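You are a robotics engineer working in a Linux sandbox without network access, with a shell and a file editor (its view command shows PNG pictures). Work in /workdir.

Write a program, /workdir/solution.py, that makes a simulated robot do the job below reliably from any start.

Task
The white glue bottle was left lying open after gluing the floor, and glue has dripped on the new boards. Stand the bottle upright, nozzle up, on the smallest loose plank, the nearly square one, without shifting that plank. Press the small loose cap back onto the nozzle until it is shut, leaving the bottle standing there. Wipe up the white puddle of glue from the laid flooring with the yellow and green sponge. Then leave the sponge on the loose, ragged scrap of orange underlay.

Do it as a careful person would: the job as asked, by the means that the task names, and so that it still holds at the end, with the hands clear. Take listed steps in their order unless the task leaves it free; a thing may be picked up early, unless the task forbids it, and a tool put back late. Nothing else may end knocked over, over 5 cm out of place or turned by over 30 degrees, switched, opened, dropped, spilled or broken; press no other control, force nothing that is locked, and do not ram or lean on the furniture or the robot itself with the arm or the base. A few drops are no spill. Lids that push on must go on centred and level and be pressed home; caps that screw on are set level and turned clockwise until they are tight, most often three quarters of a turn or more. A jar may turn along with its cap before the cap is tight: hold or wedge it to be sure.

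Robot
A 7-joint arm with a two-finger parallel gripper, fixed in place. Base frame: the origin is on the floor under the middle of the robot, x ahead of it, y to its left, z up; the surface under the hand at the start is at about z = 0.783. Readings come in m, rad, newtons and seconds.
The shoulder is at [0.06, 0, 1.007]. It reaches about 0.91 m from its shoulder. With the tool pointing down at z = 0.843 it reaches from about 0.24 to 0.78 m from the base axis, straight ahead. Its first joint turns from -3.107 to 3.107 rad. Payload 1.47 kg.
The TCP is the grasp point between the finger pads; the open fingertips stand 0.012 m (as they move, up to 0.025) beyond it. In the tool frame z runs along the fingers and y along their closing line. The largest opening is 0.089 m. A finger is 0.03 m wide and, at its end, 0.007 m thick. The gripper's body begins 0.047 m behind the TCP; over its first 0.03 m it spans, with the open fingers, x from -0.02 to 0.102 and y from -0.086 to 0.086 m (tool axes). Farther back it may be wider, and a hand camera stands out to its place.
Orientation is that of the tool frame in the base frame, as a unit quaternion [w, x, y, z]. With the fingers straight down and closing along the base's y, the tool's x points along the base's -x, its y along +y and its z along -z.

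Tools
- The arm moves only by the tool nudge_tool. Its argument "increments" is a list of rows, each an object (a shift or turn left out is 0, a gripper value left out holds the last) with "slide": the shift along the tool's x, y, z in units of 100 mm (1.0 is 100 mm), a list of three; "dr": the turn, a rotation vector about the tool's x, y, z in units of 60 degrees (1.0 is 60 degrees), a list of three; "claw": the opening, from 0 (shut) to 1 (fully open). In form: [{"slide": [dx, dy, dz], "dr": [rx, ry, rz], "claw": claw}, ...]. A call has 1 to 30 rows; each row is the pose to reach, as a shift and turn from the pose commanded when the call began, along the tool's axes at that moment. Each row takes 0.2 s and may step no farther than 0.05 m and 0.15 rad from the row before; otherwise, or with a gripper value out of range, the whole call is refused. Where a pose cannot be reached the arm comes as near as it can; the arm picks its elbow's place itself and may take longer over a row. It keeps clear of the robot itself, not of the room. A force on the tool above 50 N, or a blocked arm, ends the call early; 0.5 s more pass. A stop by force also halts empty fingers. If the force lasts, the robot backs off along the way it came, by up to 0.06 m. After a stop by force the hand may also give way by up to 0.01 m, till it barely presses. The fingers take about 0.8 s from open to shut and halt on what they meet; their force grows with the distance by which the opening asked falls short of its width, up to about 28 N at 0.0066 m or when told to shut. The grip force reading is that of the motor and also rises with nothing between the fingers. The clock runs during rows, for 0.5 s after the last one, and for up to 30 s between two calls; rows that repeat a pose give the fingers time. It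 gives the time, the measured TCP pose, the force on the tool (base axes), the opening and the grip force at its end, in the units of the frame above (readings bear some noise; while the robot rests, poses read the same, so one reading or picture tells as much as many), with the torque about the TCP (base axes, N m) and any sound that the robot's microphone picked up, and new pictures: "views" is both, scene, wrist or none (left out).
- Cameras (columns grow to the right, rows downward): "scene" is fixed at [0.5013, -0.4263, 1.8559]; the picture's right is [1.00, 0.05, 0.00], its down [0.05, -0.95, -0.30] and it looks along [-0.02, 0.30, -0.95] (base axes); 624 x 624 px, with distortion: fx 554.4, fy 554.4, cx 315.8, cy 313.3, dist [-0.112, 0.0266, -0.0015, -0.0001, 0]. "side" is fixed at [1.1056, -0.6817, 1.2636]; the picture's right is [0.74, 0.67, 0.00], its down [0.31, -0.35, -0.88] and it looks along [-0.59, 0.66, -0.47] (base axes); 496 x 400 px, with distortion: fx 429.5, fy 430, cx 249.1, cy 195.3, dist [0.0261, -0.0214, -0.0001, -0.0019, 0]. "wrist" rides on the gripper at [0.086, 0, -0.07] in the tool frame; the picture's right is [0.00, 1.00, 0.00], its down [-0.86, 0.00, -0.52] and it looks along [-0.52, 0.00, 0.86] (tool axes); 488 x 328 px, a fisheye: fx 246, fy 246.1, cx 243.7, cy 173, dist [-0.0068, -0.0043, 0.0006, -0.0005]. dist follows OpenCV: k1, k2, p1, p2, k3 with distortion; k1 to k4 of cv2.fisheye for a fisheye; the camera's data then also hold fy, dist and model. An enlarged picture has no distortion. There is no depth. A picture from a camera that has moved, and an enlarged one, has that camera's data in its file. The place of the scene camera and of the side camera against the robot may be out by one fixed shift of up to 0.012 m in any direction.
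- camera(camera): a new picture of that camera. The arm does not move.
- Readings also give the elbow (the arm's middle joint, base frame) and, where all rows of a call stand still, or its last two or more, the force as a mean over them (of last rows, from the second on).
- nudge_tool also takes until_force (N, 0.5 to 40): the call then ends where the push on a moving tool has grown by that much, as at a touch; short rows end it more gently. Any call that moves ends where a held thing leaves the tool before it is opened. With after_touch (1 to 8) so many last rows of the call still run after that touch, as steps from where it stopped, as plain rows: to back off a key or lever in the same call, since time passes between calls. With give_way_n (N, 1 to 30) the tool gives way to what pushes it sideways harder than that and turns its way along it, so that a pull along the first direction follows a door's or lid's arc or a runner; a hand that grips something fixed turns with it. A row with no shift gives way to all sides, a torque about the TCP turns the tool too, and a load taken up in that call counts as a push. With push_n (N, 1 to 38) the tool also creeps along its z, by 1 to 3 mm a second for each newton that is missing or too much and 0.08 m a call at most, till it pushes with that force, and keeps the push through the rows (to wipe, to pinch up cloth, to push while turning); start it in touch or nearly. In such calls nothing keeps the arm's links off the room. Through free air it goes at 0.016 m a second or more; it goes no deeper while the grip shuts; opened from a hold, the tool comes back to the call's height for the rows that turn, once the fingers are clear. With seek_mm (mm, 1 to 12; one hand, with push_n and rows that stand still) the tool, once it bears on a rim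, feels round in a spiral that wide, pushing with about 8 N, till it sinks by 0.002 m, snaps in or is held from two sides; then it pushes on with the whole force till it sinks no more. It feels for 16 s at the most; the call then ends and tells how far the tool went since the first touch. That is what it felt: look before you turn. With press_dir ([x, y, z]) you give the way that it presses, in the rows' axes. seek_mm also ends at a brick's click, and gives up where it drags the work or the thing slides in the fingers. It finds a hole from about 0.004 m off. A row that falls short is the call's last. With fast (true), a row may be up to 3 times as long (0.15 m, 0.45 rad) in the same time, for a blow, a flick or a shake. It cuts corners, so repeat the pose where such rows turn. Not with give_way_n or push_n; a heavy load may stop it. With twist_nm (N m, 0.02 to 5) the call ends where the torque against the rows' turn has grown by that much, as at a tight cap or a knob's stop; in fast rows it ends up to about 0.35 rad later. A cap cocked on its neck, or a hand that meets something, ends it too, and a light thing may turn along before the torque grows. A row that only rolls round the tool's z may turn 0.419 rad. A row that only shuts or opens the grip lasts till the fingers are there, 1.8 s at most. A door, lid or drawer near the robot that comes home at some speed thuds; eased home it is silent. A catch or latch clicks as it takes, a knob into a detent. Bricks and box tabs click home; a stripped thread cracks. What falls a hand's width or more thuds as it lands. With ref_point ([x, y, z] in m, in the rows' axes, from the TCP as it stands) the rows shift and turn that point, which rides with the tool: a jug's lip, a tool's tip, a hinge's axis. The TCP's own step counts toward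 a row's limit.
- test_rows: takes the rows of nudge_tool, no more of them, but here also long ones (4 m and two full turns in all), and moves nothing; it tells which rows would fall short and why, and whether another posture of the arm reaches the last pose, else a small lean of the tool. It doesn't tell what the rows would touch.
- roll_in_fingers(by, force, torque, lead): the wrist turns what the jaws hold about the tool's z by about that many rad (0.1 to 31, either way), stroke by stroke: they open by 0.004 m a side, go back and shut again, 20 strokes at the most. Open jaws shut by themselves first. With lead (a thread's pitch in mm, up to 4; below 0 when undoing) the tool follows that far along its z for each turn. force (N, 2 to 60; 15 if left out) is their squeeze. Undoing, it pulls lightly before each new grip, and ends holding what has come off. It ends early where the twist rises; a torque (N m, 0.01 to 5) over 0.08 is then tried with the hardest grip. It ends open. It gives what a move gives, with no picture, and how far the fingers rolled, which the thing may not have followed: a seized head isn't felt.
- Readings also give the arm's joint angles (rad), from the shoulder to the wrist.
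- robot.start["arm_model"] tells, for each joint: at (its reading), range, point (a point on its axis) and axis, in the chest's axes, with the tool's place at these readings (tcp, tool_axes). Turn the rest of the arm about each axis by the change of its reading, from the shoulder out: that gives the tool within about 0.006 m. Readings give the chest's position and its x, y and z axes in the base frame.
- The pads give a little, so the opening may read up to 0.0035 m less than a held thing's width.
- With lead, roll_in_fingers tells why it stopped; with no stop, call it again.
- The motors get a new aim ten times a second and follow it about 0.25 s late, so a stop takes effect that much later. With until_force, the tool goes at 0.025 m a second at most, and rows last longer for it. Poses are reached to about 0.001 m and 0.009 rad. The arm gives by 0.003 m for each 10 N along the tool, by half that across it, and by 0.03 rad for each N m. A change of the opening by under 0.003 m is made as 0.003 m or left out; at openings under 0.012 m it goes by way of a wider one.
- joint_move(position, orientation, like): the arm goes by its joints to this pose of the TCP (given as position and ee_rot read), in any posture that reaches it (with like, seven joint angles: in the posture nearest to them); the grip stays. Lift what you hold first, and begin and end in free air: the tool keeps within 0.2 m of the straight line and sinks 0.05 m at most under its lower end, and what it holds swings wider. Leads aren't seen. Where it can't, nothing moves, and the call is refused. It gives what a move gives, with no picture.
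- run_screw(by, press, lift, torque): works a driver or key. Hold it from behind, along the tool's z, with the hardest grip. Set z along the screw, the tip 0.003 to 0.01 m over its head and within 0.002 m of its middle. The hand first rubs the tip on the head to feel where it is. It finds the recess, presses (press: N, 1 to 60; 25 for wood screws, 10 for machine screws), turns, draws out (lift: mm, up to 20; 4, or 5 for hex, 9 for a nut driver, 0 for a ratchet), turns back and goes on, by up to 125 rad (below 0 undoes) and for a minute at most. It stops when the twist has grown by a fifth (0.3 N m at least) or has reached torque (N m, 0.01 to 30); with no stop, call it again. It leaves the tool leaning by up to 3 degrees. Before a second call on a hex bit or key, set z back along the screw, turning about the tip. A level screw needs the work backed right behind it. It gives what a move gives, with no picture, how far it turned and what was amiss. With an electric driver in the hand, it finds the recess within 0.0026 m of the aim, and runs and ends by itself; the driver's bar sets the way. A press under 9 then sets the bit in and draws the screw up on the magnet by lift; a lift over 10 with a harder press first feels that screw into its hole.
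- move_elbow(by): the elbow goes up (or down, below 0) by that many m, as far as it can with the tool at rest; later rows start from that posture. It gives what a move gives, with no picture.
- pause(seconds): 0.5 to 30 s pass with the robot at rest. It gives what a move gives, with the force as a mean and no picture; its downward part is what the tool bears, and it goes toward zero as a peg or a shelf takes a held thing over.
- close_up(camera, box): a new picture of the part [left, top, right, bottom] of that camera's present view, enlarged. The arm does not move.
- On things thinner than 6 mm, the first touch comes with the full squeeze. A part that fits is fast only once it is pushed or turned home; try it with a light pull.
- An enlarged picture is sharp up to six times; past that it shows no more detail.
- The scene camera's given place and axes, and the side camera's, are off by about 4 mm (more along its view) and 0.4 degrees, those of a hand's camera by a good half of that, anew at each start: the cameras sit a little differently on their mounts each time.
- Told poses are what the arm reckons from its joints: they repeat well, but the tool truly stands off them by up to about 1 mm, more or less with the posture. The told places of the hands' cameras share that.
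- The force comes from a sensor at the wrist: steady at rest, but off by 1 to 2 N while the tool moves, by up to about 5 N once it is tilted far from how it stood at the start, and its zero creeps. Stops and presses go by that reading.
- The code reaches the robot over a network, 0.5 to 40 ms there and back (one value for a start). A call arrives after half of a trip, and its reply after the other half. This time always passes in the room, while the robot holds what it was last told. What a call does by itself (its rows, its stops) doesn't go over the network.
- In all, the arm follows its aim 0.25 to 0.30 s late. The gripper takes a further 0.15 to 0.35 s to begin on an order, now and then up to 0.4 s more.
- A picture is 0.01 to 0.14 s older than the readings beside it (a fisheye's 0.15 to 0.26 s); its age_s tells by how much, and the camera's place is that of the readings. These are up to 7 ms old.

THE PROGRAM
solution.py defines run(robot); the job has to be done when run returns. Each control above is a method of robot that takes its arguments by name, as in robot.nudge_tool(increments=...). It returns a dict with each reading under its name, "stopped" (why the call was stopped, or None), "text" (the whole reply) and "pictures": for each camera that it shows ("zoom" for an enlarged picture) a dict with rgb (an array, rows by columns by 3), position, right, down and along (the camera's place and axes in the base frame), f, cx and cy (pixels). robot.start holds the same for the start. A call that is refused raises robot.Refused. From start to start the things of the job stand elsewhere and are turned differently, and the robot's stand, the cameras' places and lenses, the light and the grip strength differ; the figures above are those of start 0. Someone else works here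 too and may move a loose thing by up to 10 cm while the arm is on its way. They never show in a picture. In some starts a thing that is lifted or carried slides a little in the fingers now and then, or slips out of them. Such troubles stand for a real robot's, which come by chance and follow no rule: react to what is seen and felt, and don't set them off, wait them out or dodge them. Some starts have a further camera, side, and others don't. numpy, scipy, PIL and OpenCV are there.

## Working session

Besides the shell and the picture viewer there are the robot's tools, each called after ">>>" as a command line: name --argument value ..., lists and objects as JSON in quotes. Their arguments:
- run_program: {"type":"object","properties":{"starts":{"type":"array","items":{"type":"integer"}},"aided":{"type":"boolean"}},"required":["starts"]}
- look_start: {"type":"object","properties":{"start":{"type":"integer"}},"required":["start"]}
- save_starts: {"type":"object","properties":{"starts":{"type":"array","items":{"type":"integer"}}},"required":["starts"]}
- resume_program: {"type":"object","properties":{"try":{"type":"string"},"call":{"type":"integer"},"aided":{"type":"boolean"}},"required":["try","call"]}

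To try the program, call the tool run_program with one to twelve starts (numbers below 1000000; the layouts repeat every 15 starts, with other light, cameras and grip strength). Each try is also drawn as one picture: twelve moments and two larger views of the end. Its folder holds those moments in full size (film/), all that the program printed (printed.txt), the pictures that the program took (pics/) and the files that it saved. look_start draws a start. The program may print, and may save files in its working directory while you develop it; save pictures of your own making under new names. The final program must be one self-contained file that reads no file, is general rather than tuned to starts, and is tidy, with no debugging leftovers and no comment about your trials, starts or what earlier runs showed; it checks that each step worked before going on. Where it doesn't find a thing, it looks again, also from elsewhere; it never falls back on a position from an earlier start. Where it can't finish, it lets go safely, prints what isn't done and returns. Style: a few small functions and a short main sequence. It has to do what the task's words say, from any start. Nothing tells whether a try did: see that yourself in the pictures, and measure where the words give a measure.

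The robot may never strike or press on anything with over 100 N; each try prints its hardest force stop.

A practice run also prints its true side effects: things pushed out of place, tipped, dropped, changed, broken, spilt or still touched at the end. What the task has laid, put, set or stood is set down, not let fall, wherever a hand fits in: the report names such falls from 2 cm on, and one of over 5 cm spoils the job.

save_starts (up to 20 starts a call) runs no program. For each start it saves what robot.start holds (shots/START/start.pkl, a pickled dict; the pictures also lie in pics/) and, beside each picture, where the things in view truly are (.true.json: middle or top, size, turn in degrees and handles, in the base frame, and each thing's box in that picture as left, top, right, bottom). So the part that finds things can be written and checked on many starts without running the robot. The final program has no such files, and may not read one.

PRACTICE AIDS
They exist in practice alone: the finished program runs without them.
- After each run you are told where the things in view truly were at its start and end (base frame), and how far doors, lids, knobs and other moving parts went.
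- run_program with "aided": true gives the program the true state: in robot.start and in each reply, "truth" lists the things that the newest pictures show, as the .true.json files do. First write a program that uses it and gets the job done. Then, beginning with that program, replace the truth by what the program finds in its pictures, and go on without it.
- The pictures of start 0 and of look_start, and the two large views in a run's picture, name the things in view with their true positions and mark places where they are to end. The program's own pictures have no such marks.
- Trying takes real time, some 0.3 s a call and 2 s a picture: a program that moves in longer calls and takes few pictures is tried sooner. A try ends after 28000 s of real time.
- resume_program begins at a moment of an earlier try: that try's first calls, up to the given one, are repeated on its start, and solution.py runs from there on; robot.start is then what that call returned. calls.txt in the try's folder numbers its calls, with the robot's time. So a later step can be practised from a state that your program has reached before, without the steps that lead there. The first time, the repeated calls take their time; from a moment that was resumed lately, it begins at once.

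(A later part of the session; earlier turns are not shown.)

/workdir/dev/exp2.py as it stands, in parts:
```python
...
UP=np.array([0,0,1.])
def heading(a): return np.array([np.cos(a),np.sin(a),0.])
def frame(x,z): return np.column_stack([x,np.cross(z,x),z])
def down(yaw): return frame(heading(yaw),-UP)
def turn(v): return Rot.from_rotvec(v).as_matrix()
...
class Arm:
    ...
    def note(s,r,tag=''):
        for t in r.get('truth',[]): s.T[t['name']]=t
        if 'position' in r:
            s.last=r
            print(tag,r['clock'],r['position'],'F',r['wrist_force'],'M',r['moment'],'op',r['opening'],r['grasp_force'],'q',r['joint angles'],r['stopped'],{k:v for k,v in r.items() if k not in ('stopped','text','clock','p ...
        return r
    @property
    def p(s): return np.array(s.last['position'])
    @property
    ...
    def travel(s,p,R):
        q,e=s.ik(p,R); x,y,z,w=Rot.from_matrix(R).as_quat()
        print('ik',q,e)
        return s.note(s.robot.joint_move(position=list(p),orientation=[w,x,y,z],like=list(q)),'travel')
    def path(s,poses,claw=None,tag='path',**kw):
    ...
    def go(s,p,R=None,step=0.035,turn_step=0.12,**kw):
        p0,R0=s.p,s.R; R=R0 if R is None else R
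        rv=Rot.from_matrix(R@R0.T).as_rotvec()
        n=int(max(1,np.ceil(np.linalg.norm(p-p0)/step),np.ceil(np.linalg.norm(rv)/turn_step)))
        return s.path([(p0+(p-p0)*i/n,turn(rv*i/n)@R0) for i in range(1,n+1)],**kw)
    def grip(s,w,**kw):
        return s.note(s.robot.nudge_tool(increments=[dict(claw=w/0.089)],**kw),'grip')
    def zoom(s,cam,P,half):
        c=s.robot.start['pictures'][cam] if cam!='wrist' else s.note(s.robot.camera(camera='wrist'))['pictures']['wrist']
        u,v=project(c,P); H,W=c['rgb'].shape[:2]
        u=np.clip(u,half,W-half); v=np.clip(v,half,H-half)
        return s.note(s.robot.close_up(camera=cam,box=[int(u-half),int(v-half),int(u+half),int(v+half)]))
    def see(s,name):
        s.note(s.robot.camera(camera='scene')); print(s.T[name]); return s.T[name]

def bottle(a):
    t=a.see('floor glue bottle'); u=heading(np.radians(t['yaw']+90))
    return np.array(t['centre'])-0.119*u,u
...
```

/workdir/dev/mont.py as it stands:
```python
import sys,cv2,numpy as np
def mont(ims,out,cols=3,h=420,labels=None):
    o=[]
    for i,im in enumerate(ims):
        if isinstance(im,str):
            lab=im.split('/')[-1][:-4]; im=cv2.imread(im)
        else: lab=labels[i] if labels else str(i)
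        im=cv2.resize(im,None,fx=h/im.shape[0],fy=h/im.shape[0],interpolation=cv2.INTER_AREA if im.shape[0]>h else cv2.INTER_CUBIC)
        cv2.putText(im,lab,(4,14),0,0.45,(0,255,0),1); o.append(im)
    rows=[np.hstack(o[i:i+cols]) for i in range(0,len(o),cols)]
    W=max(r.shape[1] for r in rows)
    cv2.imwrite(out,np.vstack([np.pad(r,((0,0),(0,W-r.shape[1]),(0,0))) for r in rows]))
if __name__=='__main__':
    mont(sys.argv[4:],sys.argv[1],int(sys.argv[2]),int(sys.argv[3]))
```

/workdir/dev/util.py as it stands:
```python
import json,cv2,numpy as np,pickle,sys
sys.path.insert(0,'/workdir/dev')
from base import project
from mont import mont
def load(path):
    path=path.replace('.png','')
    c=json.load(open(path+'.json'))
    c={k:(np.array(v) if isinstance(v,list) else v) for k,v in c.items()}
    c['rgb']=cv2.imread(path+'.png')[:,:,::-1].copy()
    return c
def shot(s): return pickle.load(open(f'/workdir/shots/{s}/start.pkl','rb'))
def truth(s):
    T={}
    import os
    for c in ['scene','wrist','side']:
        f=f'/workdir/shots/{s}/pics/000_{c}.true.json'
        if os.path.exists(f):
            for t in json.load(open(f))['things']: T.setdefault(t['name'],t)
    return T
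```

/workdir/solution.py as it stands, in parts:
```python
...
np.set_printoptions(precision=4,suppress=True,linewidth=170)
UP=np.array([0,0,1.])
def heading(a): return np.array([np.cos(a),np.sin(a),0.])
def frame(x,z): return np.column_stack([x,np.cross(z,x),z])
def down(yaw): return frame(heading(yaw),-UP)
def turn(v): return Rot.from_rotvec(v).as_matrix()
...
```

>>> run_program --starts '[0]' --aided true

```text
start 0: the program ran to its end; ended at 95 s after 49 calls; force stops 0; side effects: none; picture: runs/005_start0/film.png
truly, at the start (base frame, m): floor glue bottle middle [0.7, 0.178, 0.813], turned -73.0 degrees; short plank middle [0.328, 0.137, 0.79], turned 0.0 degrees; sponge middle [0.258, -0.026, 0.814]; underlay scrap middle [0.645, -0.337, 0.799], turned -2.0 degrees; full plank middle [0.655, 0.392, 0.82], turned -82.0 degrees; full plank middle [0.651, 0.383, 0.805], turned -83.0 degrees; full plank middle [0.647, 0.374, 0.79], turned -84.0 degrees; nozzle cap middle [0.53, 0.0, 0.796], turned -90.0 degrees
truly, at the end (base frame, m): floor glue bottle middle [0.7, 0.178, 0.813], turned -73.0 degrees; short plank middle [0.328, 0.137, 0.79], turned 0.0 degrees; sponge middle [0.644, -0.338, 0.817]; underlay scrap middle [0.646, -0.337, 0.799], turned -2.0 degrees; nozzle cap middle [0.53, 0.0, 0.796], turned -90.0 degrees; cut plank middle [0.96, -0.072, 0.8], turned -102.0 degrees
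.358, 0.012, 0.881, 1.374] None {}
path 69.6 [0.3659, -0.3093, 0.8481] F [0.2, 0.0, -0.1] M [-0.01, 0.01, -0.01] op 0.0472 5.4 q [-0.539, 0.066, -0.253, 2.34, 0.024, 0.737, 0.763] None {}
path 71.1 [0.366, -0.3085, 0.838] F [0.2, 0.1, 1.6] M [0.01, 0.0, -0.02] op 0.0476 5.9 q [-0.538, 0.086, -0.253, 2.353, 0.03, 0.702, 0.756] stopped in row 3: the force on the tool changed by as much as was asked; the commanded pose now lies on the row's line, as far along as the tool got {'stopped in row 3': "the force on the tool changed by as much as was asked; the commanded pose now lies on the row's line, as far along as the tool got"}
path 77.6 [0.3666, -0.2517, 0.8315] F [-0.1, -4.2, 6.4] M [-0.09, -0.03, -0.01] op 0.048 7.7 q [-0.478, -0.016, -0.209, 2.496, -0.005, 0.658, 0.888] None {}
path 84.2 [0.3666, -0.1777, 0.8312] F [-0.1, -4.3, 6.8] M [-0.09, 0.03, -0.01] op 0.048 7.5 q [-0.407, -0.147, -0.12, 2.641, -0.028, 0.644, 1.066] None {}
{'name': 'sponge', 'centre': [0.367, -0.181, 0.814], 'corners': [[0.397, -0.226, 0.802], [0.396, -0.137, 0.825], [0.336, -0.138, 0.826], [0.337, -0.226, 0.802]], 'top_z': 0.831}
path 85.3 [0.3651, -0.1753, 0.8777] F [-0.1, 0.1, 0.2] M [-0.01, 0.01, 0.0] op 0.0472 5.4 q [-0.408, -0.262, -0.112, 2.587, -0.038, 0.822, 1.079] None {}
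path 86.9 [0.4654, -0.078, 0.8976] F [0.5, 0.2, -0.4] M [-0.01, 0.04, 0.0] op 0.0472 5.0 q [-0.265, -0.093, 0.075, 2.354, 0.01, 0.885, 1.372] None {}
{'name': 'underlay scrap', 'centre': [0.645, -0.337, 0.799], 'size': [0.229, 0.195, 0.003], 'yaw': -2.0, 'tilt': 0, 'foot_top_z': [0.798, 0.801]}
path 89.5 [0.6439, -0.3375, 0.8792] F [0.6, 0.1, 0.6] M [0.0, 0.06, 0.0] op 0.0472 5.3 q [-0.49, 0.822, -0.059, 1.093, 0.052, 1.23, 1.021] None {}
path 92.0 [0.6444, -0.3377, 0.8412] F [0.0, 0.1, 1.3] M [0.01, 0.0, 0.0] op 0.0476 5.9 q [-0.487, 0.853, -0.063, 1.147, 0.056, 1.143, 1.018] stopped in row 6: the force on the tool changed by as much as was asked; the commanded pose now lies on the row's line, as far along as the tool got {'stopped in row 6': "the force on the tool changed by as much as was asked; the commanded pose now lies on the row's line, as far along as the tool got"}
grip 93.9 [0.6434, -0.3374, 0.8408] F [0.2, -0.1, 0.0] M [0.02, 0.01, 0.0] op 0.0888 0.1 q [-0.483, 0.845, -0.066, 1.164, 0.052, 1.129, 1.021] None {'mean force': [0.16, 0.04, 0.25]}
path 95.2 [0.6438, -0.3373, 0.9418] F [-0.1, -0.1, 0.2] M [0.01, -0.02, 0.0] op 0.0888 0.1 q [-0.483, 0.805, -0.075, 0.944, 0.054, 1.395, 1.023] None {}
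```

```bash
cd /workdir; R=$(ls -d runs/* | tail -1); sed 's/stopped in row \([0-9]*\).*/STOP \1/; s/q \[[^]]*\]//' $R/printed.txt | grep -v "^{" | cut -c1-120 | head -16; P=$R/pics; python3 dev/mont.py /tmp/a.png 5 300 $P/*zoom.png
```

```text
 0.0 [0.4403, 0.2497, 1.0699] F [0.0, 0.0, 0.0] M [0.0, 0.0, 0.0] op 0.0888 0.0  None {}
ik [-0.1307 -1.0447 -0.0001  2.8915  0.0001  1.2947  0.781 ] 5.013236258828585e-16
travel 4.6 [0.258, -0.0261, 0.9342] F [0.0, -0.1, 0.0] M [0.01, 0.0, 0.0] op 0.0888 0.0  None {}
path 5.8 [0.2572, -0.0259, 0.8336] F [-0.2, 0.2, -0.1] M [-0.03, -0.03, 0.01] op 0.0888 0.0  None {}
grip 7.3 [0.2582, -0.0259, 0.8356] F [-0.6, 0.4, 4.1] M [0.01, 0.02, -0.01] op 0.048 6.7  None {'mean force': [-0.35, 0.
path 8.3 [0.258, -0.026, 0.8838] F [0.9, -0.5, -0.1] M [0.06, 0.12, -0.01] op 0.0472 6.0  None {}
path 10.3 [0.4651, -0.0782, 0.8975] F [0.3, -0.2, -0.3] M [0.02, 0.02, 0.0] op 0.0472 5.3  None {}
path 11.7 [0.3644, -0.1475, 0.8489] F [0.0, 0.0, -0.4] M [0.0, -0.02, 0.01] op 0.0472 5.2  None {}
path 13.1 [0.3652, -0.1482, 0.8375] F [-0.3, 0.2, 2.0] M [0.0, 0.0, 0.01] op 0.0476 5.8  STOP 3
path 19.6 [0.3663, -0.2071, 0.8313] F [-0.3, 4.4, 7.0] M [0.11, -0.01, 0.0] op 0.048 8.3  None {}
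path 26.2 [0.3648, -0.2781, 0.8311] F [-0.1, 4.7, 7.3] M [0.1, 0.01, 0.0] op 0.048 8.2  None {}
path 27.2 [0.3632, -0.2796, 0.8778] F [0.4, 0.0, -0.5] M [0.0, 0.05, -0.01] op 0.0472 5.2  None {}
path 29.2 [0.465, -0.0778, 0.8988] F [-0.1, 0.2, -0.3] M [-0.02, -0.04, 0.0] op 0.0472 5.0  None {}
path 31.4 [0.3852, -0.3087, 0.8479] F [0.0, 0.0, -0.4] M [-0.01, 0.01, 0.0] op 0.0472 5.2  None {}
path 32.7 [0.3862, -0.3087, 0.8383] F [0.0, 0.0, 1.2] M [0.01, 0.0, -0.01] op 0.0476 6.4  STOP 2
path 39.3 [0.3865, -0.2506, 0.8316] F [-0.1, -4.5, 6.8] M [-0.08, -0.02, -0.01] op 0.048 7.6  None {}
```

View /tmp/a.png

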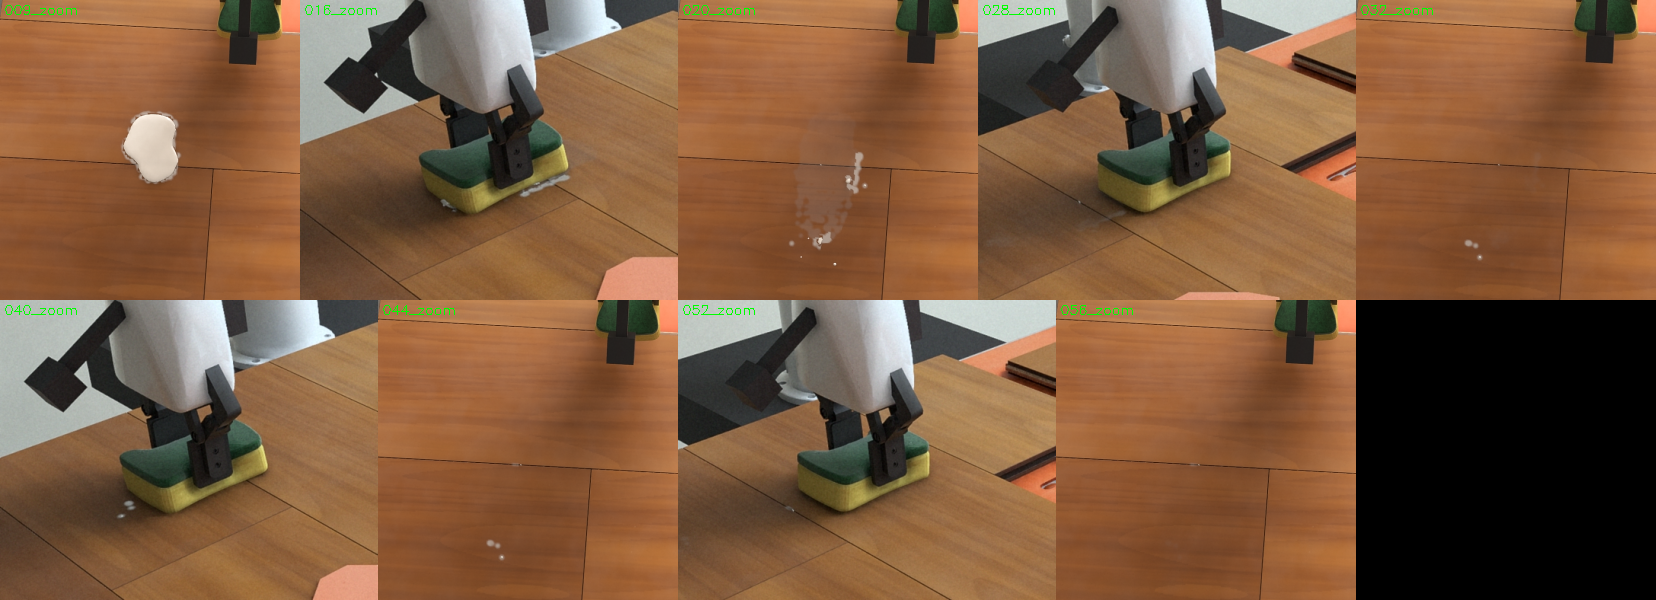

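```bash
cd /workdir
python3 - <<'EOF'
s=open('dev/exp1.py').read()
s=s[:s.index('def bottle(a):')]
s=s.replace("for t in r.get('truth',[]): s.T[t['name']]=t","""for t in r.get('truth',[]):
            o=s.T.get(t['name'])
            if o and t['name']!='full plank' and t['name']!=getattr(s,'held',None) and np.linalg.norm(np.subtract(o['centre'],t['centre']))>0.008: print('!!MOVED',t['name'],o['centre'],o.get('yaw'),'->',t['centre'],t.get('yaw'),t.get('tilt'))
            s.T[t['name']]=t
        if getattr(s,'held',None) in [t['name'] for t in r.get('truth',[])] and 'position' in r:
            w,x,y,z=r['ee_rot']; Q=Rot.from_quat([x,y,z,w]).as_matrix(); t=s.T[s.held]
            print('   inhand',s.held,Q.T@(np.array(t['centre'])-r['position']),t.get('tilt'),t['centre'])""")
s=s.replace("print('ik',q,e)","pass").replace("'q',r['joint angles'],r['stopped']","str(r['stopped'])[:110]").replace("if k not in (","if not k.startswith('stopped') and k not in ('mean force',")
s+='''
def wrap(a): return (a+np.pi)%(2*np.pi)-np.pi
def azim(p): return np.arctan2(p[1],p[0]-0.06)
def spare(p,R):
    d=np.array([0.06,0,1.007])-(p-0.247*R[:,2]); ax=d@R[:,2]
    return 0.649-np.hypot(ax,np.linalg.norm(d-ax*R[:,2])-0.076)
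def bottle(a):
    t=a.see('floor glue bottle'); u=heading(np.radians(t['yaw']+90))
    return np.array(t['centre'])-0.119*u,u
def grasp(b,u,s,tilt,sign=1):
    z=-np.cos(tilt)*UP-np.sin(tilt)*u*sign; x=-np.cos(tilt)*u*sign+np.sin(tilt)*UP
    return b+s*u-0.003*z,frame(x,z)
class Lost(Exception): pass
def check(a):
    if a.last['opening']<0.005 or (a.last['stopped'] and 'force on the tool changed' not in a.last['stopped']):
        print('!!LOST',a.last['text'][:300].replace('\\n',' | '))
        a.note(a.robot.pause(seconds=2),'wait'); a.note(a.robot.camera(camera='wrist')); a.see(a.held); raise Lost
def fetch(a):
    for k in range(2):
        b,u=bottle(a)
        tilt=next(t for t in np.radians([5,10,15,20,25,30,35]) if spare(*grasp(b,u,0.085,t,-1))>0.02)
        p,R=grasp(b,u,0.085,tilt,-1)
        a.travel(p-0.1*R[:,2],R) if k==0 else a.go(p-0.1*R[:,2],R)
    a.go(p,R); a.held='floor glue bottle'; a.grip(0)
    a.go(p+0.04*UP,R,step=0.01); check(a)
    T=turn(UP*np.radians(25 if azim(p)<0.3 else -40))
    a.go(p+0.04*UP-0.14*u,T@R,step=0.02); check(a)
    a.go(a.p-0.06*UP,until_force=4,step=0.01); check(a); a.grip(0.089); a.held=None; a.go(a.p-0.12*a.R[:,2])
def stand(a):
    for k in range(2):
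        b,u=bottle(a)
        tilt=next((t for t in np.radians([22,17,12]) if spare(*grasp(b,u,0.12,t))>0.02),0.15)
        p,R=grasp(b,u,0.12,tilt)
        a.travel(p-0.09*R[:,2],R) if k==0 else a.go(p-0.09*R[:,2],R)
    a.go(p,R); a.held='floor glue bottle'; a.grip(0)
    a.go(p+0.05*UP,R,step=0.01); check(a)
    goal=np.array(a.see('short plank')['centre'])+[0,0,0.008]
    h0=np.arctan2(u[1],u[0]); h=azim(goal)+np.radians(95)*np.sign(wrap(h0-azim(p)))
    ax=np.cross(u,UP); p0=a.p; p1=goal+(0.12+0.03)*UP
    poses=[]
    for t in np.linspace(0,1,29)[1:]:
        Q=turn(UP*(h-h0)*t)@turn(ax*np.pi/2*t)@R
        P=p0+(p1-p0)*t; P[2]=0.828+0.12*np.sin(np.pi/2*t)+0.04*np.cos(np.pi/2*t)
        poses.append((P,Q))
    for i in range(4): a.path(poses[i*7:i*7+7]); check(a)
    print(a.last['joint angles'])
    a.see('floor glue bottle')
    a.go(a.p-0.05*UP,until_force=4,step=0.005); check(a); a.grip(0.089); a.held=None; a.go(a.p-0.1*a.R[:,2])
    a.go(a.p+0.18*UP)
    a.see('floor glue bottle')
def cap(a):
    c=np.array(a.T.get('nozzle cap',{'centre':np.array(a.T['short plank']['centre'])+[0.202,-0.137,0.006]})['centre'])
    R=down(azim(c))
    a.travel(np.r_[c[:2],1.13],R)
    a.go(c+0.09*UP,R,claw=0.04,views='wrist'); c=np.array(a.T['nozzle cap']['centre']); a.go(c+0.07*UP,R); a.zoom('wrist',c,40)
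    a.go(c+0.022*UP,R,step=0.01); a.held='nozzle cap'; a.grip(0)
    a.go(c+0.07*UP,R,step=0.01); check(a); a.zoom('wrist',a.p-0.022*UP,40)
    a.go(np.r_[c[:2],1.1],R); check(a)
    t=np.array(a.T['floor glue bottle']['centre']); t[2]=0.798+0.238
    a.go(t+0.075*UP,R); check(a); a.zoom('wrist',t,60)
    t=np.array(a.T['floor glue bottle']['centre']); t[2]=0.798+0.238
    a.go(t+(0.0355+0.01)*UP,R); check(a); a.zoom('wrist',t,40)
    a.go(a.p-0.045*UP,R,until_force=18,step=0.003); check(a)
    a.grip(0.04); a.held=None; a.go(a.p+0.1*UP,R)
    a.see('nozzle cap')
def wipe(a):
    for j in range(2):
        t=a.see('sponge'); c=np.array(t['centre']); k=np.array(t['corners']); d=k[1]-k[0]; d2=k[2]-k[1]
        if np.linalg.norm(d2[:2])>np.linalg.norm(d[:2]): d=d2
        yaw=np.arctan2(d[1],d[0])
        if d[1]>0: yaw=wrap(yaw+np.pi)
        R=down(yaw)
        if j==0: a.travel(np.r_[c[:2],1.13],R)
        a.go(c+0.1*UP,R,claw=0.08,views='wrist')
    a.go(np.r_[c[:2],0.834],R); a.held='sponge'; a.grip(0.046)
    a.go(a.p+0.05*UP,R); check(a)
    P=np.array(a.T['short plank']['centre'])+[0.04,-0.37,0.008]
    a.go(P+0.07*UP,down(-np.pi/2)); check(a)
    t=a.see('underlay scrap')
    a.go(np.array(t['centre'])+0.08*UP,views='wrist'); check(a);  a.go(a.p-0.06*UP,until_force=2,step=0.01); a.grip(0.089); a.held=None; a.go(a.p+0.1*UP)
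def run(robot):
    a=Arm(robot)
    try:
        fetch(a); stand(a); cap(a); wipe(a)
    except Lost: pass
'''
open('dev/exp3.py','w').write(s); open('solution.py','w').write(s)
EOF
```

```text
(no output)
```

>>> run_program --starts '[1,2,6,7,9,14]' --aided true

```text
start 1: the program ran to its end; ended at 82 s after 64 calls; force stops 0; side effects: sponge was laid on the spill, not wiped over it; picture: runs/006_start1/film.png
truly, at the start (base frame, m): floor glue bottle middle [0.75, 0.178, 0.813], turned -73.0 degrees; short plank middle [0.378, 0.137, 0.79], turned 0.0 degrees; sponge middle [0.383, -0.022, 0.814]; underlay scrap middle [0.605, -0.461, 0.799], turned 61.0 degrees; nozzle cap middle [0.58, 0.0, 0.796], turned -90.0 degrees
truly, at the end (base frame, m): floor glue bottle middle [0.378, 0.139, 0.917], turned 37.0 degrees; short plank middle [0.378, 0.137, 0.79], turned 0.0 degrees; sponge middle [0.606, -0.46, 0.817]; underlay scrap middle [0.606, -0.461, 0.799], turned 61.0 degrees
.0] op 0.0397 0.0 None {}
path 63.1 [0.3768, 0.139, 1.1495] F [-0.2, -0.1, -0.3] M [0.01, -0.03, 0.0] op 0.0397 0.1 None {}
{'name': 'nozzle cap', 'centre': [0.378, 0.139, 1.028], 'size': [0.017, 0.017, 0.027], 'yaw': -90.0, 'tilt': 0, 'foot_top_z': [1.015, 1.042]}
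{'name': 'sponge', 'centre': [0.383, -0.022, 0.814], 'corners': [[0.422, 0.015, 0.801], [0.364, 0.028, 0.815], [0.344, -0.059, 0.827], [0.402, -0.072, 0.801]], 'top_z': 0.83}
travel 65.5 [0.3831, -0.0224, 1.1296] F [-0.2, 0.0, 0.3] M [0.0, -0.02, -0.01] op 0.0397 0.0 None {}
path 67.4 [0.3836, -0.0229, 0.9151] F [-0.3, -0.2, 0.1] M [0.02, -0.05, 0.0] op 0.0795 0.1 None {}
{'name': 'sponge', 'centre': [0.383, -0.022, 0.814], 'corners': [[0.422, 0.015, 0.801], [0.364, 0.028, 0.815], [0.344, -0.059, 0.827], [0.402, -0.072, 0.801]], 'top_z': 0.83}
path 68.2 [0.3826, -0.0216, 0.9128] F [-0.1, -0.2, 0.0] M [0.04, -0.01, 0.0] op 0.0795 0.0 None {}
path 69.3 [0.383, -0.0219, 0.8343] F [-0.1, 0.1, 0.1] M [-0.02, -0.01, 0.0] op 0.0795 0.0 None {}
   inhand sponge [-0.      0.001   0.0227] None [0.383, -0.022, 0.814]
grip 71.2 [0.3839, -0.0223, 0.8367] F [-0.3, -0.1, 3.8] M [0.04, 0.03, -0.01] op 0.0476 6.7 None {}
   inhand sponge [-0.0004 -0.0003  0.0253] None [0.383, -0.022, 0.859]
path 72.2 [0.3828, -0.0223, 0.8843] F [-0.2, -0.2, -0.3] M [0.03, -0.03, -0.01] op 0.0473 5.2 None {}
   inhand sponge [0.0007 0.     0.0257] None [0.418, -0.234, 0.842]
path 74.2 [0.418, -0.2334, 0.8677] F [-0.6, -0.4, 0.0] M [0.03, -0.08, -0.01] op 0.0473 5.1 None {}
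{'name': 'underlay scrap', 'centre': [0.605, -0.461, 0.799], 'size': [0.229, 0.195, 0.003], 'yaw': 61.0, 'tilt': 0, 'foot_top_z': [0.798, 0.801]}
   inhand sponge [ 0.0007 -0.0005  0.0256] None [0.606, -0.46, 0.854]
path 76.8 [0.6055, -0.4593, 0.8796] F [-0.4, -0.1, -0.4] M [0.01, -0.06, 0.0] op 0.0473 5.5 None {}
   inhand sponge [0.0002 0.     0.0245] None [0.606, -0.46, 0.818]
path 79.3 [0.606, -0.4598, 0.8425] F [-0.3, 0.0, 1.1] M [0.0, -0.01, -0.01] op 0.0473 5.9 stopped in row 5: the force on the tool changed by as much as was asked; the commanded pose now lies on the ro {}
   inhand sponge [ 0.0004 -0.0001  0.0255] None [0.606, -0.46, 0.817]
grip 81.2 [0.6059, -0.4596, 0.8425] F [-0.1, -0.2, 0.1] M [0.03, -0.02, -0.01] op 0.0887 0.0 None {}
path 82.4 [0.6048, -0.4588, 0.8864] F [-0.4, -0.1, -0.1] M [0.01, -0.04, 0.0] op 0.0887 0.0 None {'out of reach, approached as far as the arm can': 'row 2 (row 2: the arm is stretched; short by 0.023 m and 0.0 rad)'}

start 2: the program ran to its end; ended at 29 s after 21 calls; force stops 0; side effects: glue bottle is still touched; sponge was laid on the spill, not wiped over it; picture: runs/006_start2/film.png
truly, at the start (base frame, m): floor glue bottle middle [0.75, 0.128, 0.813], turned -73.0 degrees; short plank middle [0.378, 0.087, 0.79], turned 0.0 degrees; sponge middle [0.403, -0.135, 0.814]; underlay scrap middle [0.706, -0.488, 0.799], turned -46.0 degrees; nozzle cap middle [0.58, -0.05, 0.796], turned -90.0 degrees
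truly, at the end (base frame, m): floor glue bottle middle [0.612, 0.104, 0.813], turned -49.0 degrees; short plank middle [0.378, 0.087, 0.79], turned 0.0 degrees; sponge middle [0.403, -0.135, 0.814]; underlay scrap middle [0.706, -0.488, 0.799], turned -46.0 degrees; nozzle cap middle [0.58, -0.05, 0.796], turned -90.0 degrees; full plank middle [0.697, 0.324, 0.79], turned -83.0 degrees; full plank middle [0.701, 0.333, 0.805], turned -83.0 degrees; full plank middle [0.705, 0.342, 0.82], turned -82.0 degrees; claw hammer middle [1.059, 0.012, 0.797], turned 155.0 degrees
.7169, 0.1173, 0.8556] F [0.3, 0.2, -4.9] M [-0.04, 0.08, 0.0] op 0.0597 21.2 None {}
   inhand floor glue bottle [0.0343 0.0002 0.0053] 90 [0.609, 0.101, 0.853]
path 11.0 [0.5832, 0.0779, 0.8552] F [-0.6, -0.1, -4.6] M [-0.01, -0.03, 0.01] op 0.0597 22.0 None {}
   inhand floor glue bottle [ 0.0344 -0.0005  0.0056] 90 [0.609, 0.101, 0.813]
path 13.5 [0.5835, 0.0773, 0.8154] F [0.2, 0.4, -3.4] M [0.0, -0.05, -0.01] op 0.0597 22.0 stopped in row 6: the force on the tool changed by as much as was asked; the commanded pose now lies on the ro {}
   inhand floor glue bottle [ 0.0345 -0.0001  0.0055] 90 [0.61, 0.101, 0.813]
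grip 14.8 [0.5841, 0.0776, 0.8153] F [0.3, 0.2, -0.3] M [-0.01, 0.04, 0.01] op 0.0889 0.1 None {}
path 16.3 [0.5756, 0.0706, 0.9355] F [-0.2, 0.0, 0.0] M [0.01, -0.03, 0.01] op 0.0889 0.0 None {}
{'name': 'floor glue bottle', 'centre': [0.61, 0.101, 0.813], 'size': [0.061, 0.061, 0.238], 'yaw': -48.0, 'tilt': 90, 'foot_top_z': [0.778, 0.848]}
travel 20.9 [0.637, 0.1249, 0.8988] F [0.2, 0.0, 0.4] M [0.02, 0.0, 0.0] op 0.0889 0.0 None {}
{'name': 'floor glue bottle', 'centre': [0.61, 0.101, 0.813], 'size': [0.061, 0.061, 0.238], 'yaw': -48.0, 'tilt': 90, 'foot_top_z': [0.778, 0.848]}
path 21.6 [0.6367, 0.1253, 0.8992] F [0.0, -0.1, 0.2] M [0.02, -0.01, 0.0] op 0.0889 0.1 None {}
path 22.8 [0.6119, 0.1017, 0.8165] F [-0.3, -0.2, 0.3] M [0.03, -0.04, 0.01] op 0.0889 0.1 None {}
   inhand floor glue bottle [-0.0001  0.0001  0.0033] 90 [0.61, 0.101, 0.813]
grip 24.6 [0.6109, 0.1017, 0.8161] F [-0.6, -0.1, 0.9] M [0.02, 0.08, -0.09] op 0.06 21.8 None {}
   inhand floor glue bottle [-0.0203  0.0049  0.0489] 90 [0.609, 0.107, 0.813]
path 26.4 [0.6122, 0.1028, 0.8659] F [0.4, -0.2, 0.0] M [0.03, 0.05, -0.02] op 0.0467 1.7 stopped in row 5: the held thing left the tool; the commanded pose is now the measured one {}
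!!LOST clock: 26.4 | position: [0.6122, 0.1028, 0.8659] | ee_rot: [-0.18, -0.353, 0.916, -0.066] | wrist_force: [0.4, -0.2, 0.0] | moment: [0.03, 0.05, -0.02] | opening: 0.0467 | grasp_force: 1.7 | joint angles: [0.34, 0.703, -0.122, 1.316, -0.099, 1.47, 2.665] | elbow: [0.278, 0.07, 1.197] | joints allow a turn about the t
   inhand floor glue bottle [-0.0205  0.0022  0.0545] 90 [0.612, 0.104, 0.813]
wait 28.9 [0.6143, 0.103, 0.8712] F [0.7, -0.1, 8.3] M [0.04, 0.02, -0.01] op 0.0 16.1 None {}
{'name': 'floor glue bottle', 'centre': [0.612, 0.104, 0.813], 'size': [0.061, 0.061, 0.238], 'yaw': -49.0, 'tilt': 90, 'foot_top_z': [0.778, 0.848]}

start 6: the program ran to its end; ended at 31 s after 23 calls; force stops 0; side effects: sponge was laid on the spill, not wiped over it; picture: runs/006_start6/film.png
truly, at the start (base frame, m): floor glue bottle middle [0.75, 0.328, 0.813], turned -73.0 degrees; short plank middle [0.378, 0.287, 0.79], turned 0.0 degrees; sponge middle [0.314, 0.132, 0.814]; underlay scrap middle [0.768, -0.265, 0.799], turned -32.0 degrees
truly, at the end (base frame, m): floor glue bottle middle [0.596, 0.275, 0.813], turned -117.0 degrees; short plank middle [0.378, 0.287, 0.79], turned 0.0 degrees; sponge middle [0.314, 0.132, 0.814]; underlay scrap middle [0.768, -0.265, 0.799], turned -32.0 degrees; nozzle cap middle [0.58, 0.15, 0.796], turned -90.0 degrees; full plank middle [0.697, 0.524, 0.79], turned -84.0 degrees; full plank middle [0.701, 0.533, 0.805], turned -83.0 degrees; full plank middle [0.705, 0.542, 0.82], turned -82.0 degrees; claw hammer middle [1.059, 0.212, 0.797], turned 155.0 degrees
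0 [0.616, 0.265, 0.813]
path 13.5 [0.5842, 0.2773, 0.8173] F [-0.1, -0.2, -2.9] M [-0.03, -0.11, 0.01] op 0.06 27.9 stopped in row 6: the force on the tool changed by as much as was asked; the commanded pose now lies on the ro {}
   inhand floor glue bottle [ 0.0336 -0.0014  0.0103] 90 [0.617, 0.265, 0.813]
grip 14.9 [0.5843, 0.2773, 0.8173] F [-0.1, 0.0, -0.1] M [0.0, -0.01, 0.0] op 0.0888 0.0 None {}
path 16.2 [0.5646, 0.2851, 0.9356] F [-0.5, 0.0, -0.4] M [0.0, -0.08, 0.01] op 0.0888 0.2 None {}
{'name': 'floor glue bottle', 'centre': [0.617, 0.265, 0.813], 'size': [0.061, 0.061, 0.238], 'yaw': -113.0, 'tilt': 90, 'foot_top_z': [0.778, 0.848]}
travel 20.8 [0.6479, 0.2504, 0.8982] F [0.2, 0.1, -0.1] M [-0.01, 0.04, 0.0] op 0.0888 0.1 None {}
{'name': 'floor glue bottle', 'centre': [0.617, 0.265, 0.813], 'size': [0.061, 0.061, 0.238], 'yaw': -113.0, 'tilt': 90, 'foot_top_z': [0.778, 0.848]}
path 21.8 [0.6478, 0.2497, 0.8991] F [0.2, 0.2, -0.2] M [-0.01, 0.04, 0.01] op 0.0888 0.3 None {}
path 23.2 [0.6205, 0.2655, 0.8157] F [0.2, 0.1, -0.2] M [0.0, 0.04, 0.01] op 0.0888 0.0 None {}
   inhand floor glue bottle [0.002  0.0005 0.0047] 90 [0.618, 0.267, 0.813]
grip 25.1 [0.6211, 0.2651, 0.8166] F [0.2, -0.1, -0.1] M [0.0, 0.01, 0.02] op 0.06 27.9 None {}
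   inhand floor glue bottle [0.0022 0.001  0.0059] 87 [0.615, 0.267, 0.861]
path 26.7 [0.6185, 0.2644, 0.8656] F [0.0, 0.1, -5.0] M [-0.03, -0.07, 0.01] op 0.06 27.7 None {}
{'name': 'short plank', 'centre': [0.378, 0.287, 0.79], 'size': [0.155, 0.117, 0.015], 'yaw': 0.0, 'tilt': 0, 'foot_top_z': [0.783, 0.798]}
   inhand floor glue bottle [-0.0235  0.0171  0.0848] 90 [0.596, 0.275, 0.813]
path 28.3 [0.5742, 0.2677, 0.8997] F [0.0, 0.1, -0.3] M [-0.01, -0.01, 0.0] op 0.0413 2.2 stopped in row 6: the held thing left the tool; the commanded pose is now the measured one {}
!!LOST clock: 28.3 | position: [0.5742, 0.2677, 0.8997] | ee_rot: [-0.045, 0.247, 0.968, 0.01] | wrist_force: [0.0, 0.1, -0.3] | moment: [-0.01, -0.01, 0.0] | opening: 0.0413 | grasp_force: 2.2 | joint angles: [0.216, 0.485, 0.293, 1.597, -0.068, 1.133, -2.131] | elbow: [0.234, 0.0539, 1.243] | joints allow a turn about the
   inhand floor glue bottle [-0.0235  0.0171  0.0848] 90 [0.596, 0.275, 0.813]
wait 30.8 [0.5742, 0.2677, 0.8997] F [-0.1, 0.1, 0.1] M [-0.01, -0.02, 0.0] op 0.0 17.3 None {}
{'name': 'floor glue bottle', 'centre': [0.596, 0.275, 0.813], 'size': [0.061, 0.061, 0.238], 'yaw': -117.0, 'tilt': 90, 'foot_top_z': [0.782, 0.845]}

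start 7: the program crashed; ended at 16 s after 13 calls; force stops 0; side effects: sponge was laid on the spill, not wiped over it; picture: runs/006_start7/film.png
truly, at the start (base frame, m): floor glue bottle middle [0.8, 0.128, 0.813], turned -73.0 degrees; short plank middle [0.428, 0.087, 0.79], turned 0.0 degrees; sponge middle [0.478, -0.145, 0.814]; underlay scrap middle [0.707, -0.456, 0.799], turned -3.0 degrees; nozzle cap middle [0.63, -0.05, 0.796], turned -90.0 degrees
truly, at the end (base frame, m): floor glue bottle middle [0.66, 0.099, 0.813], turned -48.0 degrees; short plank middle [0.428, 0.087, 0.79], turned 0.0 degrees; sponge middle [0.478, -0.145, 0.814]; underlay scrap middle [0.707, -0.456, 0.799], turned -3.0 degrees; nozzle cap middle [0.63, -0.05, 0.796], turned -90.0 degrees; full plank middle [0.747, 0.324, 0.79], turned -84.0 degrees; full plank middle [0.751, 0.333, 0.805], turned -83.0 degrees; full plank middle [0.755, 0.342, 0.82], turned -82.0 degrees; claw hammer middle [1.109, 0.012, 0.797], turned 155.0 degrees
glue bottle', 'centre': [0.8, 0.128, 0.813], 'size': [0.061, 0.061, 0.238], 'yaw': -73.0, 'tilt': 90, 'foot_top_z': [0.778, 0.848]}
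path 4.2 [0.7581, 0.1161, 0.9156] F [0.0, 0.0, -0.2] M [0.0, 0.0, 0.0] op 0.0888 0.1 None {}
path 5.4 [0.7681, 0.1172, 0.8165] F [0.4, -0.1, 0.0] M [0.02, 0.06, 0.01] op 0.0888 0.0 None {}
   inhand floor glue bottle [0.0337 0.0001 0.0054] 90 [0.8, 0.127, 0.813]
grip 7.3 [0.7674, 0.1172, 0.8155] F [-1.8, -0.5, 0.4] M [0.11, -0.33, 0.01] op 0.0595 22.6 None {}
   inhand floor glue bottle [0.0345 0.0005 0.0059] 90 [0.8, 0.128, 0.853]
path 8.9 [0.7665, 0.1183, 0.856] F [0.5, 0.3, -5.0] M [-0.02, 0.13, -0.01] op 0.0595 23.4 None {}
   inhand floor glue bottle [0.0338 0.0003 0.0055] 90 [0.66, 0.099, 0.853]
path 10.9 [0.6344, 0.0764, 0.8555] F [0.1, -0.1, -4.6] M [-0.02, 0.05, 0.0] op 0.0595 23.0 None {}
   inhand floor glue bottle [0.0343 0.0002 0.0055] 90 [0.66, 0.099, 0.813]
path 13.4 [0.6341, 0.076, 0.8154] F [0.4, 0.0, -3.4] M [0.03, -0.03, 0.01] op 0.0595 22.8 stopped in row 5: the force on the tool changed by as much as was asked; the commanded pose now lies on the ro {}
   inhand floor glue bottle [ 0.0339 -0.      0.0054] 90 [0.66, 0.099, 0.813]
grip 14.8 [0.6345, 0.0761, 0.8154] F [0.0, 0.0, -0.1] M [0.01, -0.01, 0.01] op 0.0888 0.0 None {}
path 16.1 [0.6263, 0.0687, 0.9345] F [0.1, 0.0, -0.2] M [0.0, 0.01, 0.01] op 0.0888 0.2 None {}
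{'name': 'floor glue bottle', 'centre': [0.66, 0.099, 0.813], 'size': [0.061, 0.061, 0.238], 'yaw': -48.0, 'tilt': 90, 'foot_top_z': [0.778, 0.848]}
Traceback (most recent call last):
  File "solution.py", line 181, in run
    fetch(a); stand(a); cap(a); wipe(a)
              ~~~~~^^^
  File "solution.py", line 131, in stand
    a.travel(p-0.09*R[:,2],R) if k==0 else a.go(p-0.09*R[:,2],R)
    ~~~~~~~~^^^^^^^^^^^^^^^^^
  File "solution.py", line 73, in travel
    return s.note(s.robot.joint_move(position=list(p),orientation=[w,x,y,z],like=list(q)),'travel')
                  ~~~~~~~~~~~~~~~~~~^^^^^^^^^^^^^^^^^^^^^^^^^^^^^^^^^^^^^^^^^^^^^^^^^^^^^
Refused: it found no way there; nothing moved

start 9: the program ran to its end; ended at 88 s after 64 calls; force stops 0; side effects: sponge was laid on the spill, not wiped over it; picture: runs/006_start9/film.png
truly, at the start (base frame, m): floor glue bottle middle [0.75, 0.428, 0.813], turned -73.0 degrees; short plank middle [0.378, 0.387, 0.79], turned 0.0 degrees; sponge middle [0.361, 0.233, 0.814]; underlay scrap middle [0.772, -0.169, 0.799], turned -161.0 degrees; nozzle cap middle [0.58, 0.25, 0.796], turned -90.0 degrees
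truly, at the end (base frame, m): floor glue bottle middle [0.38, 0.385, 0.917], turned -126.0 degrees; short plank middle [0.378, 0.387, 0.79], turned 0.0 degrees; sponge middle [0.755, -0.162, 0.817]; underlay scrap middle [0.772, -0.169, 0.799], turned -161.0 degrees; cut plank middle [1.01, 0.178, 0.8], turned -102.0 degrees
 [0.01, -0.01, 0.0] op 0.04 0.0 None {}
{'name': 'nozzle cap', 'centre': [0.38, 0.385, 1.028], 'size': [0.017, 0.017, 0.027], 'yaw': -89.0, 'tilt': 0, 'foot_top_z': [1.015, 1.042]}
{'name': 'sponge', 'centre': [0.361, 0.233, 0.814], 'corners': [[0.414, 0.243, 0.801], [0.372, 0.286, 0.801], [0.308, 0.223, 0.827], [0.35, 0.18, 0.801]], 'top_z': 0.83}
travel 70.0 [0.3611, 0.2328, 1.1302] F [0.0, 0.0, 0.1] M [0.0, -0.01, 0.01] op 0.04 0.0 None {}
path 72.0 [0.3609, 0.2331, 0.9132] F [0.0, 0.0, 0.1] M [0.0, 0.0, 0.0] op 0.08 0.0 None {}
{'name': 'sponge', 'centre': [0.361, 0.233, 0.814], 'corners': [[0.414, 0.243, 0.801], [0.372, 0.286, 0.801], [0.308, 0.223, 0.827], [0.35, 0.18, 0.801]], 'top_z': 0.83}
path 72.8 [0.3607, 0.2338, 0.9146] F [0.0, -0.2, 0.0] M [0.03, -0.01, 0.01] op 0.08 0.1 None {}
path 73.9 [0.3612, 0.2328, 0.8343] F [-0.2, -0.2, -0.1] M [0.02, -0.03, 0.01] op 0.08 0.1 None {}
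   inhand sponge [ 0.0002 -0.0001  0.0225] None [0.362, 0.233, 0.814]
grip 76.0 [0.3619, 0.2332, 0.8365] F [-0.9, -0.5, 4.3] M [0.0, 0.04, -0.01] op 0.0456 7.6 None {}
   inhand sponge [-0.0005  0.0002  0.0263] None [0.362, 0.233, 0.858]
path 77.5 [0.3619, 0.2326, 0.8843] F [-0.2, -0.5, -0.1] M [0.07, -0.03, 0.0] op 0.0464 6.1 None {}
   inhand sponge [-0.0002  0.0006  0.0257] None [0.418, 0.017, 0.842]
path 79.5 [0.4186, 0.0167, 0.8677] F [0.1, -0.4, -0.2] M [0.04, 0.0, 0.01] op 0.0476 5.6 None {}
{'name': 'underlay scrap', 'centre': [0.772, -0.169, 0.799], 'size': [0.229, 0.195, 0.003], 'yaw': -161.0, 'tilt': 0, 'foot_top_z': [0.798, 0.801]}
   inhand sponge [ 0.0003 -0.0005  0.0253] None [0.756, -0.162, 0.854]
path 82.6 [0.7554, -0.1618, 0.8793] F [-0.2, 0.0, 0.6] M [0.0, -0.03, 0.01] op 0.0476 5.5 None {'out of reach, approached as far as the arm can': 'row 12 (row 12: the arm is stretched; short by 0.018 m and 0.0 rad)'}
   inhand sponge [-0.0001  0.0005  0.0239] None [0.755, -0.162, 0.818]
path 85.1 [0.7554, -0.1622, 0.8419] F [-0.3, 0.0, 1.3] M [0.02, -0.03, 0.0] op 0.0476 6.1 stopped in row 6: the force on the tool changed by as much as was asked; the commanded pose now lies on the ro {}
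   inhand sponge [-0.0001  0.0003  0.0247] None [0.755, -0.162, 0.817]
grip 86.7 [0.7552, -0.1622, 0.8417] F [-0.2, -0.1, 0.2] M [0.0, -0.03, 0.0] op 0.0888 0.0 None {}
path 87.8 [0.7545, -0.1611, 0.8864] F [0.3, 0.1, 0.3] M [-0.02, 0.04, 0.0] op 0.0888 0.1 None {'out of reach, approached as far as the arm can': 'row 2 (row 2: the arm is stretched; short by 0.023 m and 0.0 rad)'}

start 14: the program crashed; ended at 16 s after 13 calls; force stops 0; side effects: sponge was laid on the spill, not wiped over it; picture: runs/006_start14/film.png
truly, at the start (base frame, m): floor glue bottle middle [0.8, 0.078, 0.813], turned -73.0 degrees; short plank middle [0.428, 0.037, 0.79], turned 0.0 degrees; sponge middle [0.342, -0.304, 0.814]; underlay scrap middle [0.667, -0.448, 0.799], turned 9.0 degrees; nozzle cap middle [0.63, -0.1, 0.796], turned -90.0 degrees
truly, at the end (base frame, m): floor glue bottle middle [0.661, 0.051, 0.813], turned -48.0 degrees; short plank middle [0.428, 0.037, 0.79], turned 0.0 degrees; sponge middle [0.342, -0.304, 0.814]; underlay scrap middle [0.667, -0.448, 0.799], turned 9.0 degrees; nozzle cap middle [0.63, -0.1, 0.796], turned -90.0 degrees; full plank middle [0.747, 0.274, 0.79], turned -84.0 degrees; full plank middle [0.751, 0.283, 0.805], turned -83.0 degrees; full plank middle [0.755, 0.292, 0.82], turned -82.0 degrees; claw hammer middle [1.109, -0.038, 0.797], turned 155.0 degrees
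8, 0.078, 0.813], 'size': [0.061, 0.061, 0.238], 'yaw': -73.0, 'tilt': 90, 'foot_top_z': [0.778, 0.848]}
path 4.2 [0.7591, 0.0655, 0.9154] F [-0.4, 0.0, 0.3] M [0.02, -0.06, 0.01] op 0.0887 0.1 None {}
path 5.5 [0.767, 0.0688, 0.8166] F [-0.9, 0.3, 0.5] M [-0.03, -0.12, -0.01] op 0.0887 0.1 None {}
   inhand floor glue bottle [ 0.0344 -0.0004  0.0064] 90 [0.8, 0.079, 0.813]
grip 7.4 [0.7668, 0.0684, 0.8162] F [-1.8, -0.3, 2.8] M [0.02, 0.14, -0.01] op 0.0598 20.2 None {}
   inhand floor glue bottle [ 0.034  -0.0009  0.0067] 90 [0.8, 0.079, 0.852]
path 8.8 [0.7673, 0.068, 0.8558] F [-0.7, 0.2, -3.9] M [-0.04, -0.06, 0.01] op 0.0598 21.2 None {}
   inhand floor glue bottle [ 0.034  -0.0003  0.0068] 90 [0.659, 0.051, 0.852]
path 11.1 [0.6334, 0.0279, 0.8558] F [-0.5, 0.1, -3.9] M [-0.03, -0.02, -0.01] op 0.0598 20.4 None {}
   inhand floor glue bottle [ 0.0349 -0.0004  0.0066] 90 [0.66, 0.051, 0.813]
path 13.6 [0.6338, 0.0272, 0.8165] F [-0.7, -0.4, -3.1] M [0.06, -0.08, 0.03] op 0.0598 20.5 stopped in row 5: the force on the tool changed by as much as was asked; the commanded pose now lies on the ro {}
   inhand floor glue bottle [0.0352 0.0011 0.0069] 90 [0.661, 0.051, 0.813]
grip 14.8 [0.6336, 0.0281, 0.8167] F [-0.8, 0.4, 0.2] M [-0.04, -0.12, 0.0] op 0.0884 0.2 None {}
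path 16.1 [0.6247, 0.0206, 0.9358] F [-0.6, 0.0, 0.2] M [0.01, -0.07, 0.02] op 0.0884 0.0 None {}
{'name': 'floor glue bottle', 'centre': [0.661, 0.051, 0.813], 'size': [0.061, 0.061, 0.238], 'yaw': -48.0, 'tilt': 90, 'foot_top_z': [0.778, 0.848]}
Traceback (most recent call last):
  File "solution.py", line 181, in run
    fetch(a); stand(a); cap(a); wipe(a)
              ~~~~~^^^
  File "solution.py", line 131, in stand
    a.travel(p-0.09*R[:,2],R) if k==0 else a.go(p-0.09*R[:,2],R)
    ~~~~~~~~^^^^^^^^^^^^^^^^^
  File "solution.py", line 73, in travel
    return s.note(s.robot.joint_move(position=list(p),orientation=[w,x,y,z],like=list(q)),'travel')
                  ~~~~~~~~~~~~~~~~~~^^^^^^^^^^^^^^^^^^^^^^^^^^^^^^^^^^^^^^^^^^^^^^^^^^^^^
Refused: it found no way there; nothing moved
```

```bash
cd /workdir; for R in $(ls -d runs/* | tail -6); do echo "== $R"; grep -n '!!\|heard' $R/printed.txt | cut -c1-260; done
```

```text
== runs/006_start1
60:path 60.9 [0.378, 0.1397, 1.0502] F [-0.1, -0.5, 0.3] M [-0.06, -0.08, 0.0] op 0.0148 27.5 stopped in row 15: the force on the tool changed by as much as was asked; the commanded pose now lies on the r {'heard': 'snap'}
== runs/006_start14
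== runs/006_start2
27:!!LOST clock: 26.4 | position: [0.6122, 0.1028, 0.8659] | ee_rot: [-0.18, -0.353, 0.916, -0.066] | wrist_force: [0.4, -0.2, 0.0] | moment: [0.03, 0.05, -0.02] | opening: 0.0467 | grasp_force: 1.7 | joint angles: [0.34, 0.703, -0.122, 1.316, -0.099, 1.47, 2.
== runs/006_start6
30:!!LOST clock: 28.3 | position: [0.5742, 0.2677, 0.8997] | ee_rot: [-0.045, 0.247, 0.968, 0.01] | wrist_force: [0.0, 0.1, -0.3] | moment: [-0.01, -0.01, 0.0] | opening: 0.0413 | grasp_force: 2.2 | joint angles: [0.216, 0.485, 0.293, 1.597, -0.068, 1.133, -2.
== runs/006_start7
== runs/006_start9
60:path 63.5 [0.3802, 0.3855, 1.0499] F [0.3, -0.1, 0.2] M [0.05, -0.09, 0.01] op 0.014 28.0 stopped in row 15: the force on the tool changed by as much as was asked; the commanded pose now lies on the r {'heard': 'snap'}
```

```bash
cd /workdir; python3 - <<'EOF'
s=open('dev/exp3.py').read()
s=s.replace("UP=np.array([0,0,1.])","UP=np.array([0,0,1.])\nimport builtins\n_log=open('log.txt','w')\ndef print(*a): builtins.print(*a,file=_log,flush=True)")
s=s.replace("b+s*u-0.003*z","b+s*u+0.002*z").replace("25 if azim(p)<0.3 else -40","40 if azim(p)<0.3 else -40").replace("-0.14*u","-0.16*u")
s=s.replace("""        return s.note(s.robot.joint_move(position=list(p),orientation=[w,x,y,z],like=list(q)),'travel')""","""        try: return s.note(s.robot.joint_move(position=list(p),orientation=[w,x,y,z],like=list(q)),'travel')
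        except s.robot.Refused as e:
            print('!!refused',e,q,p,spare(p,R)); raise Lost""")
s=s.replace("a.note(a.robot.pause(seconds=2),'wait')","a.grip(0.089); a.note(a.robot.pause(seconds=2),'wait')")
open('dev/exp3.py','w').write(s); open('solution.py','w').write(s)
EOF
```

```text
(no output)
```

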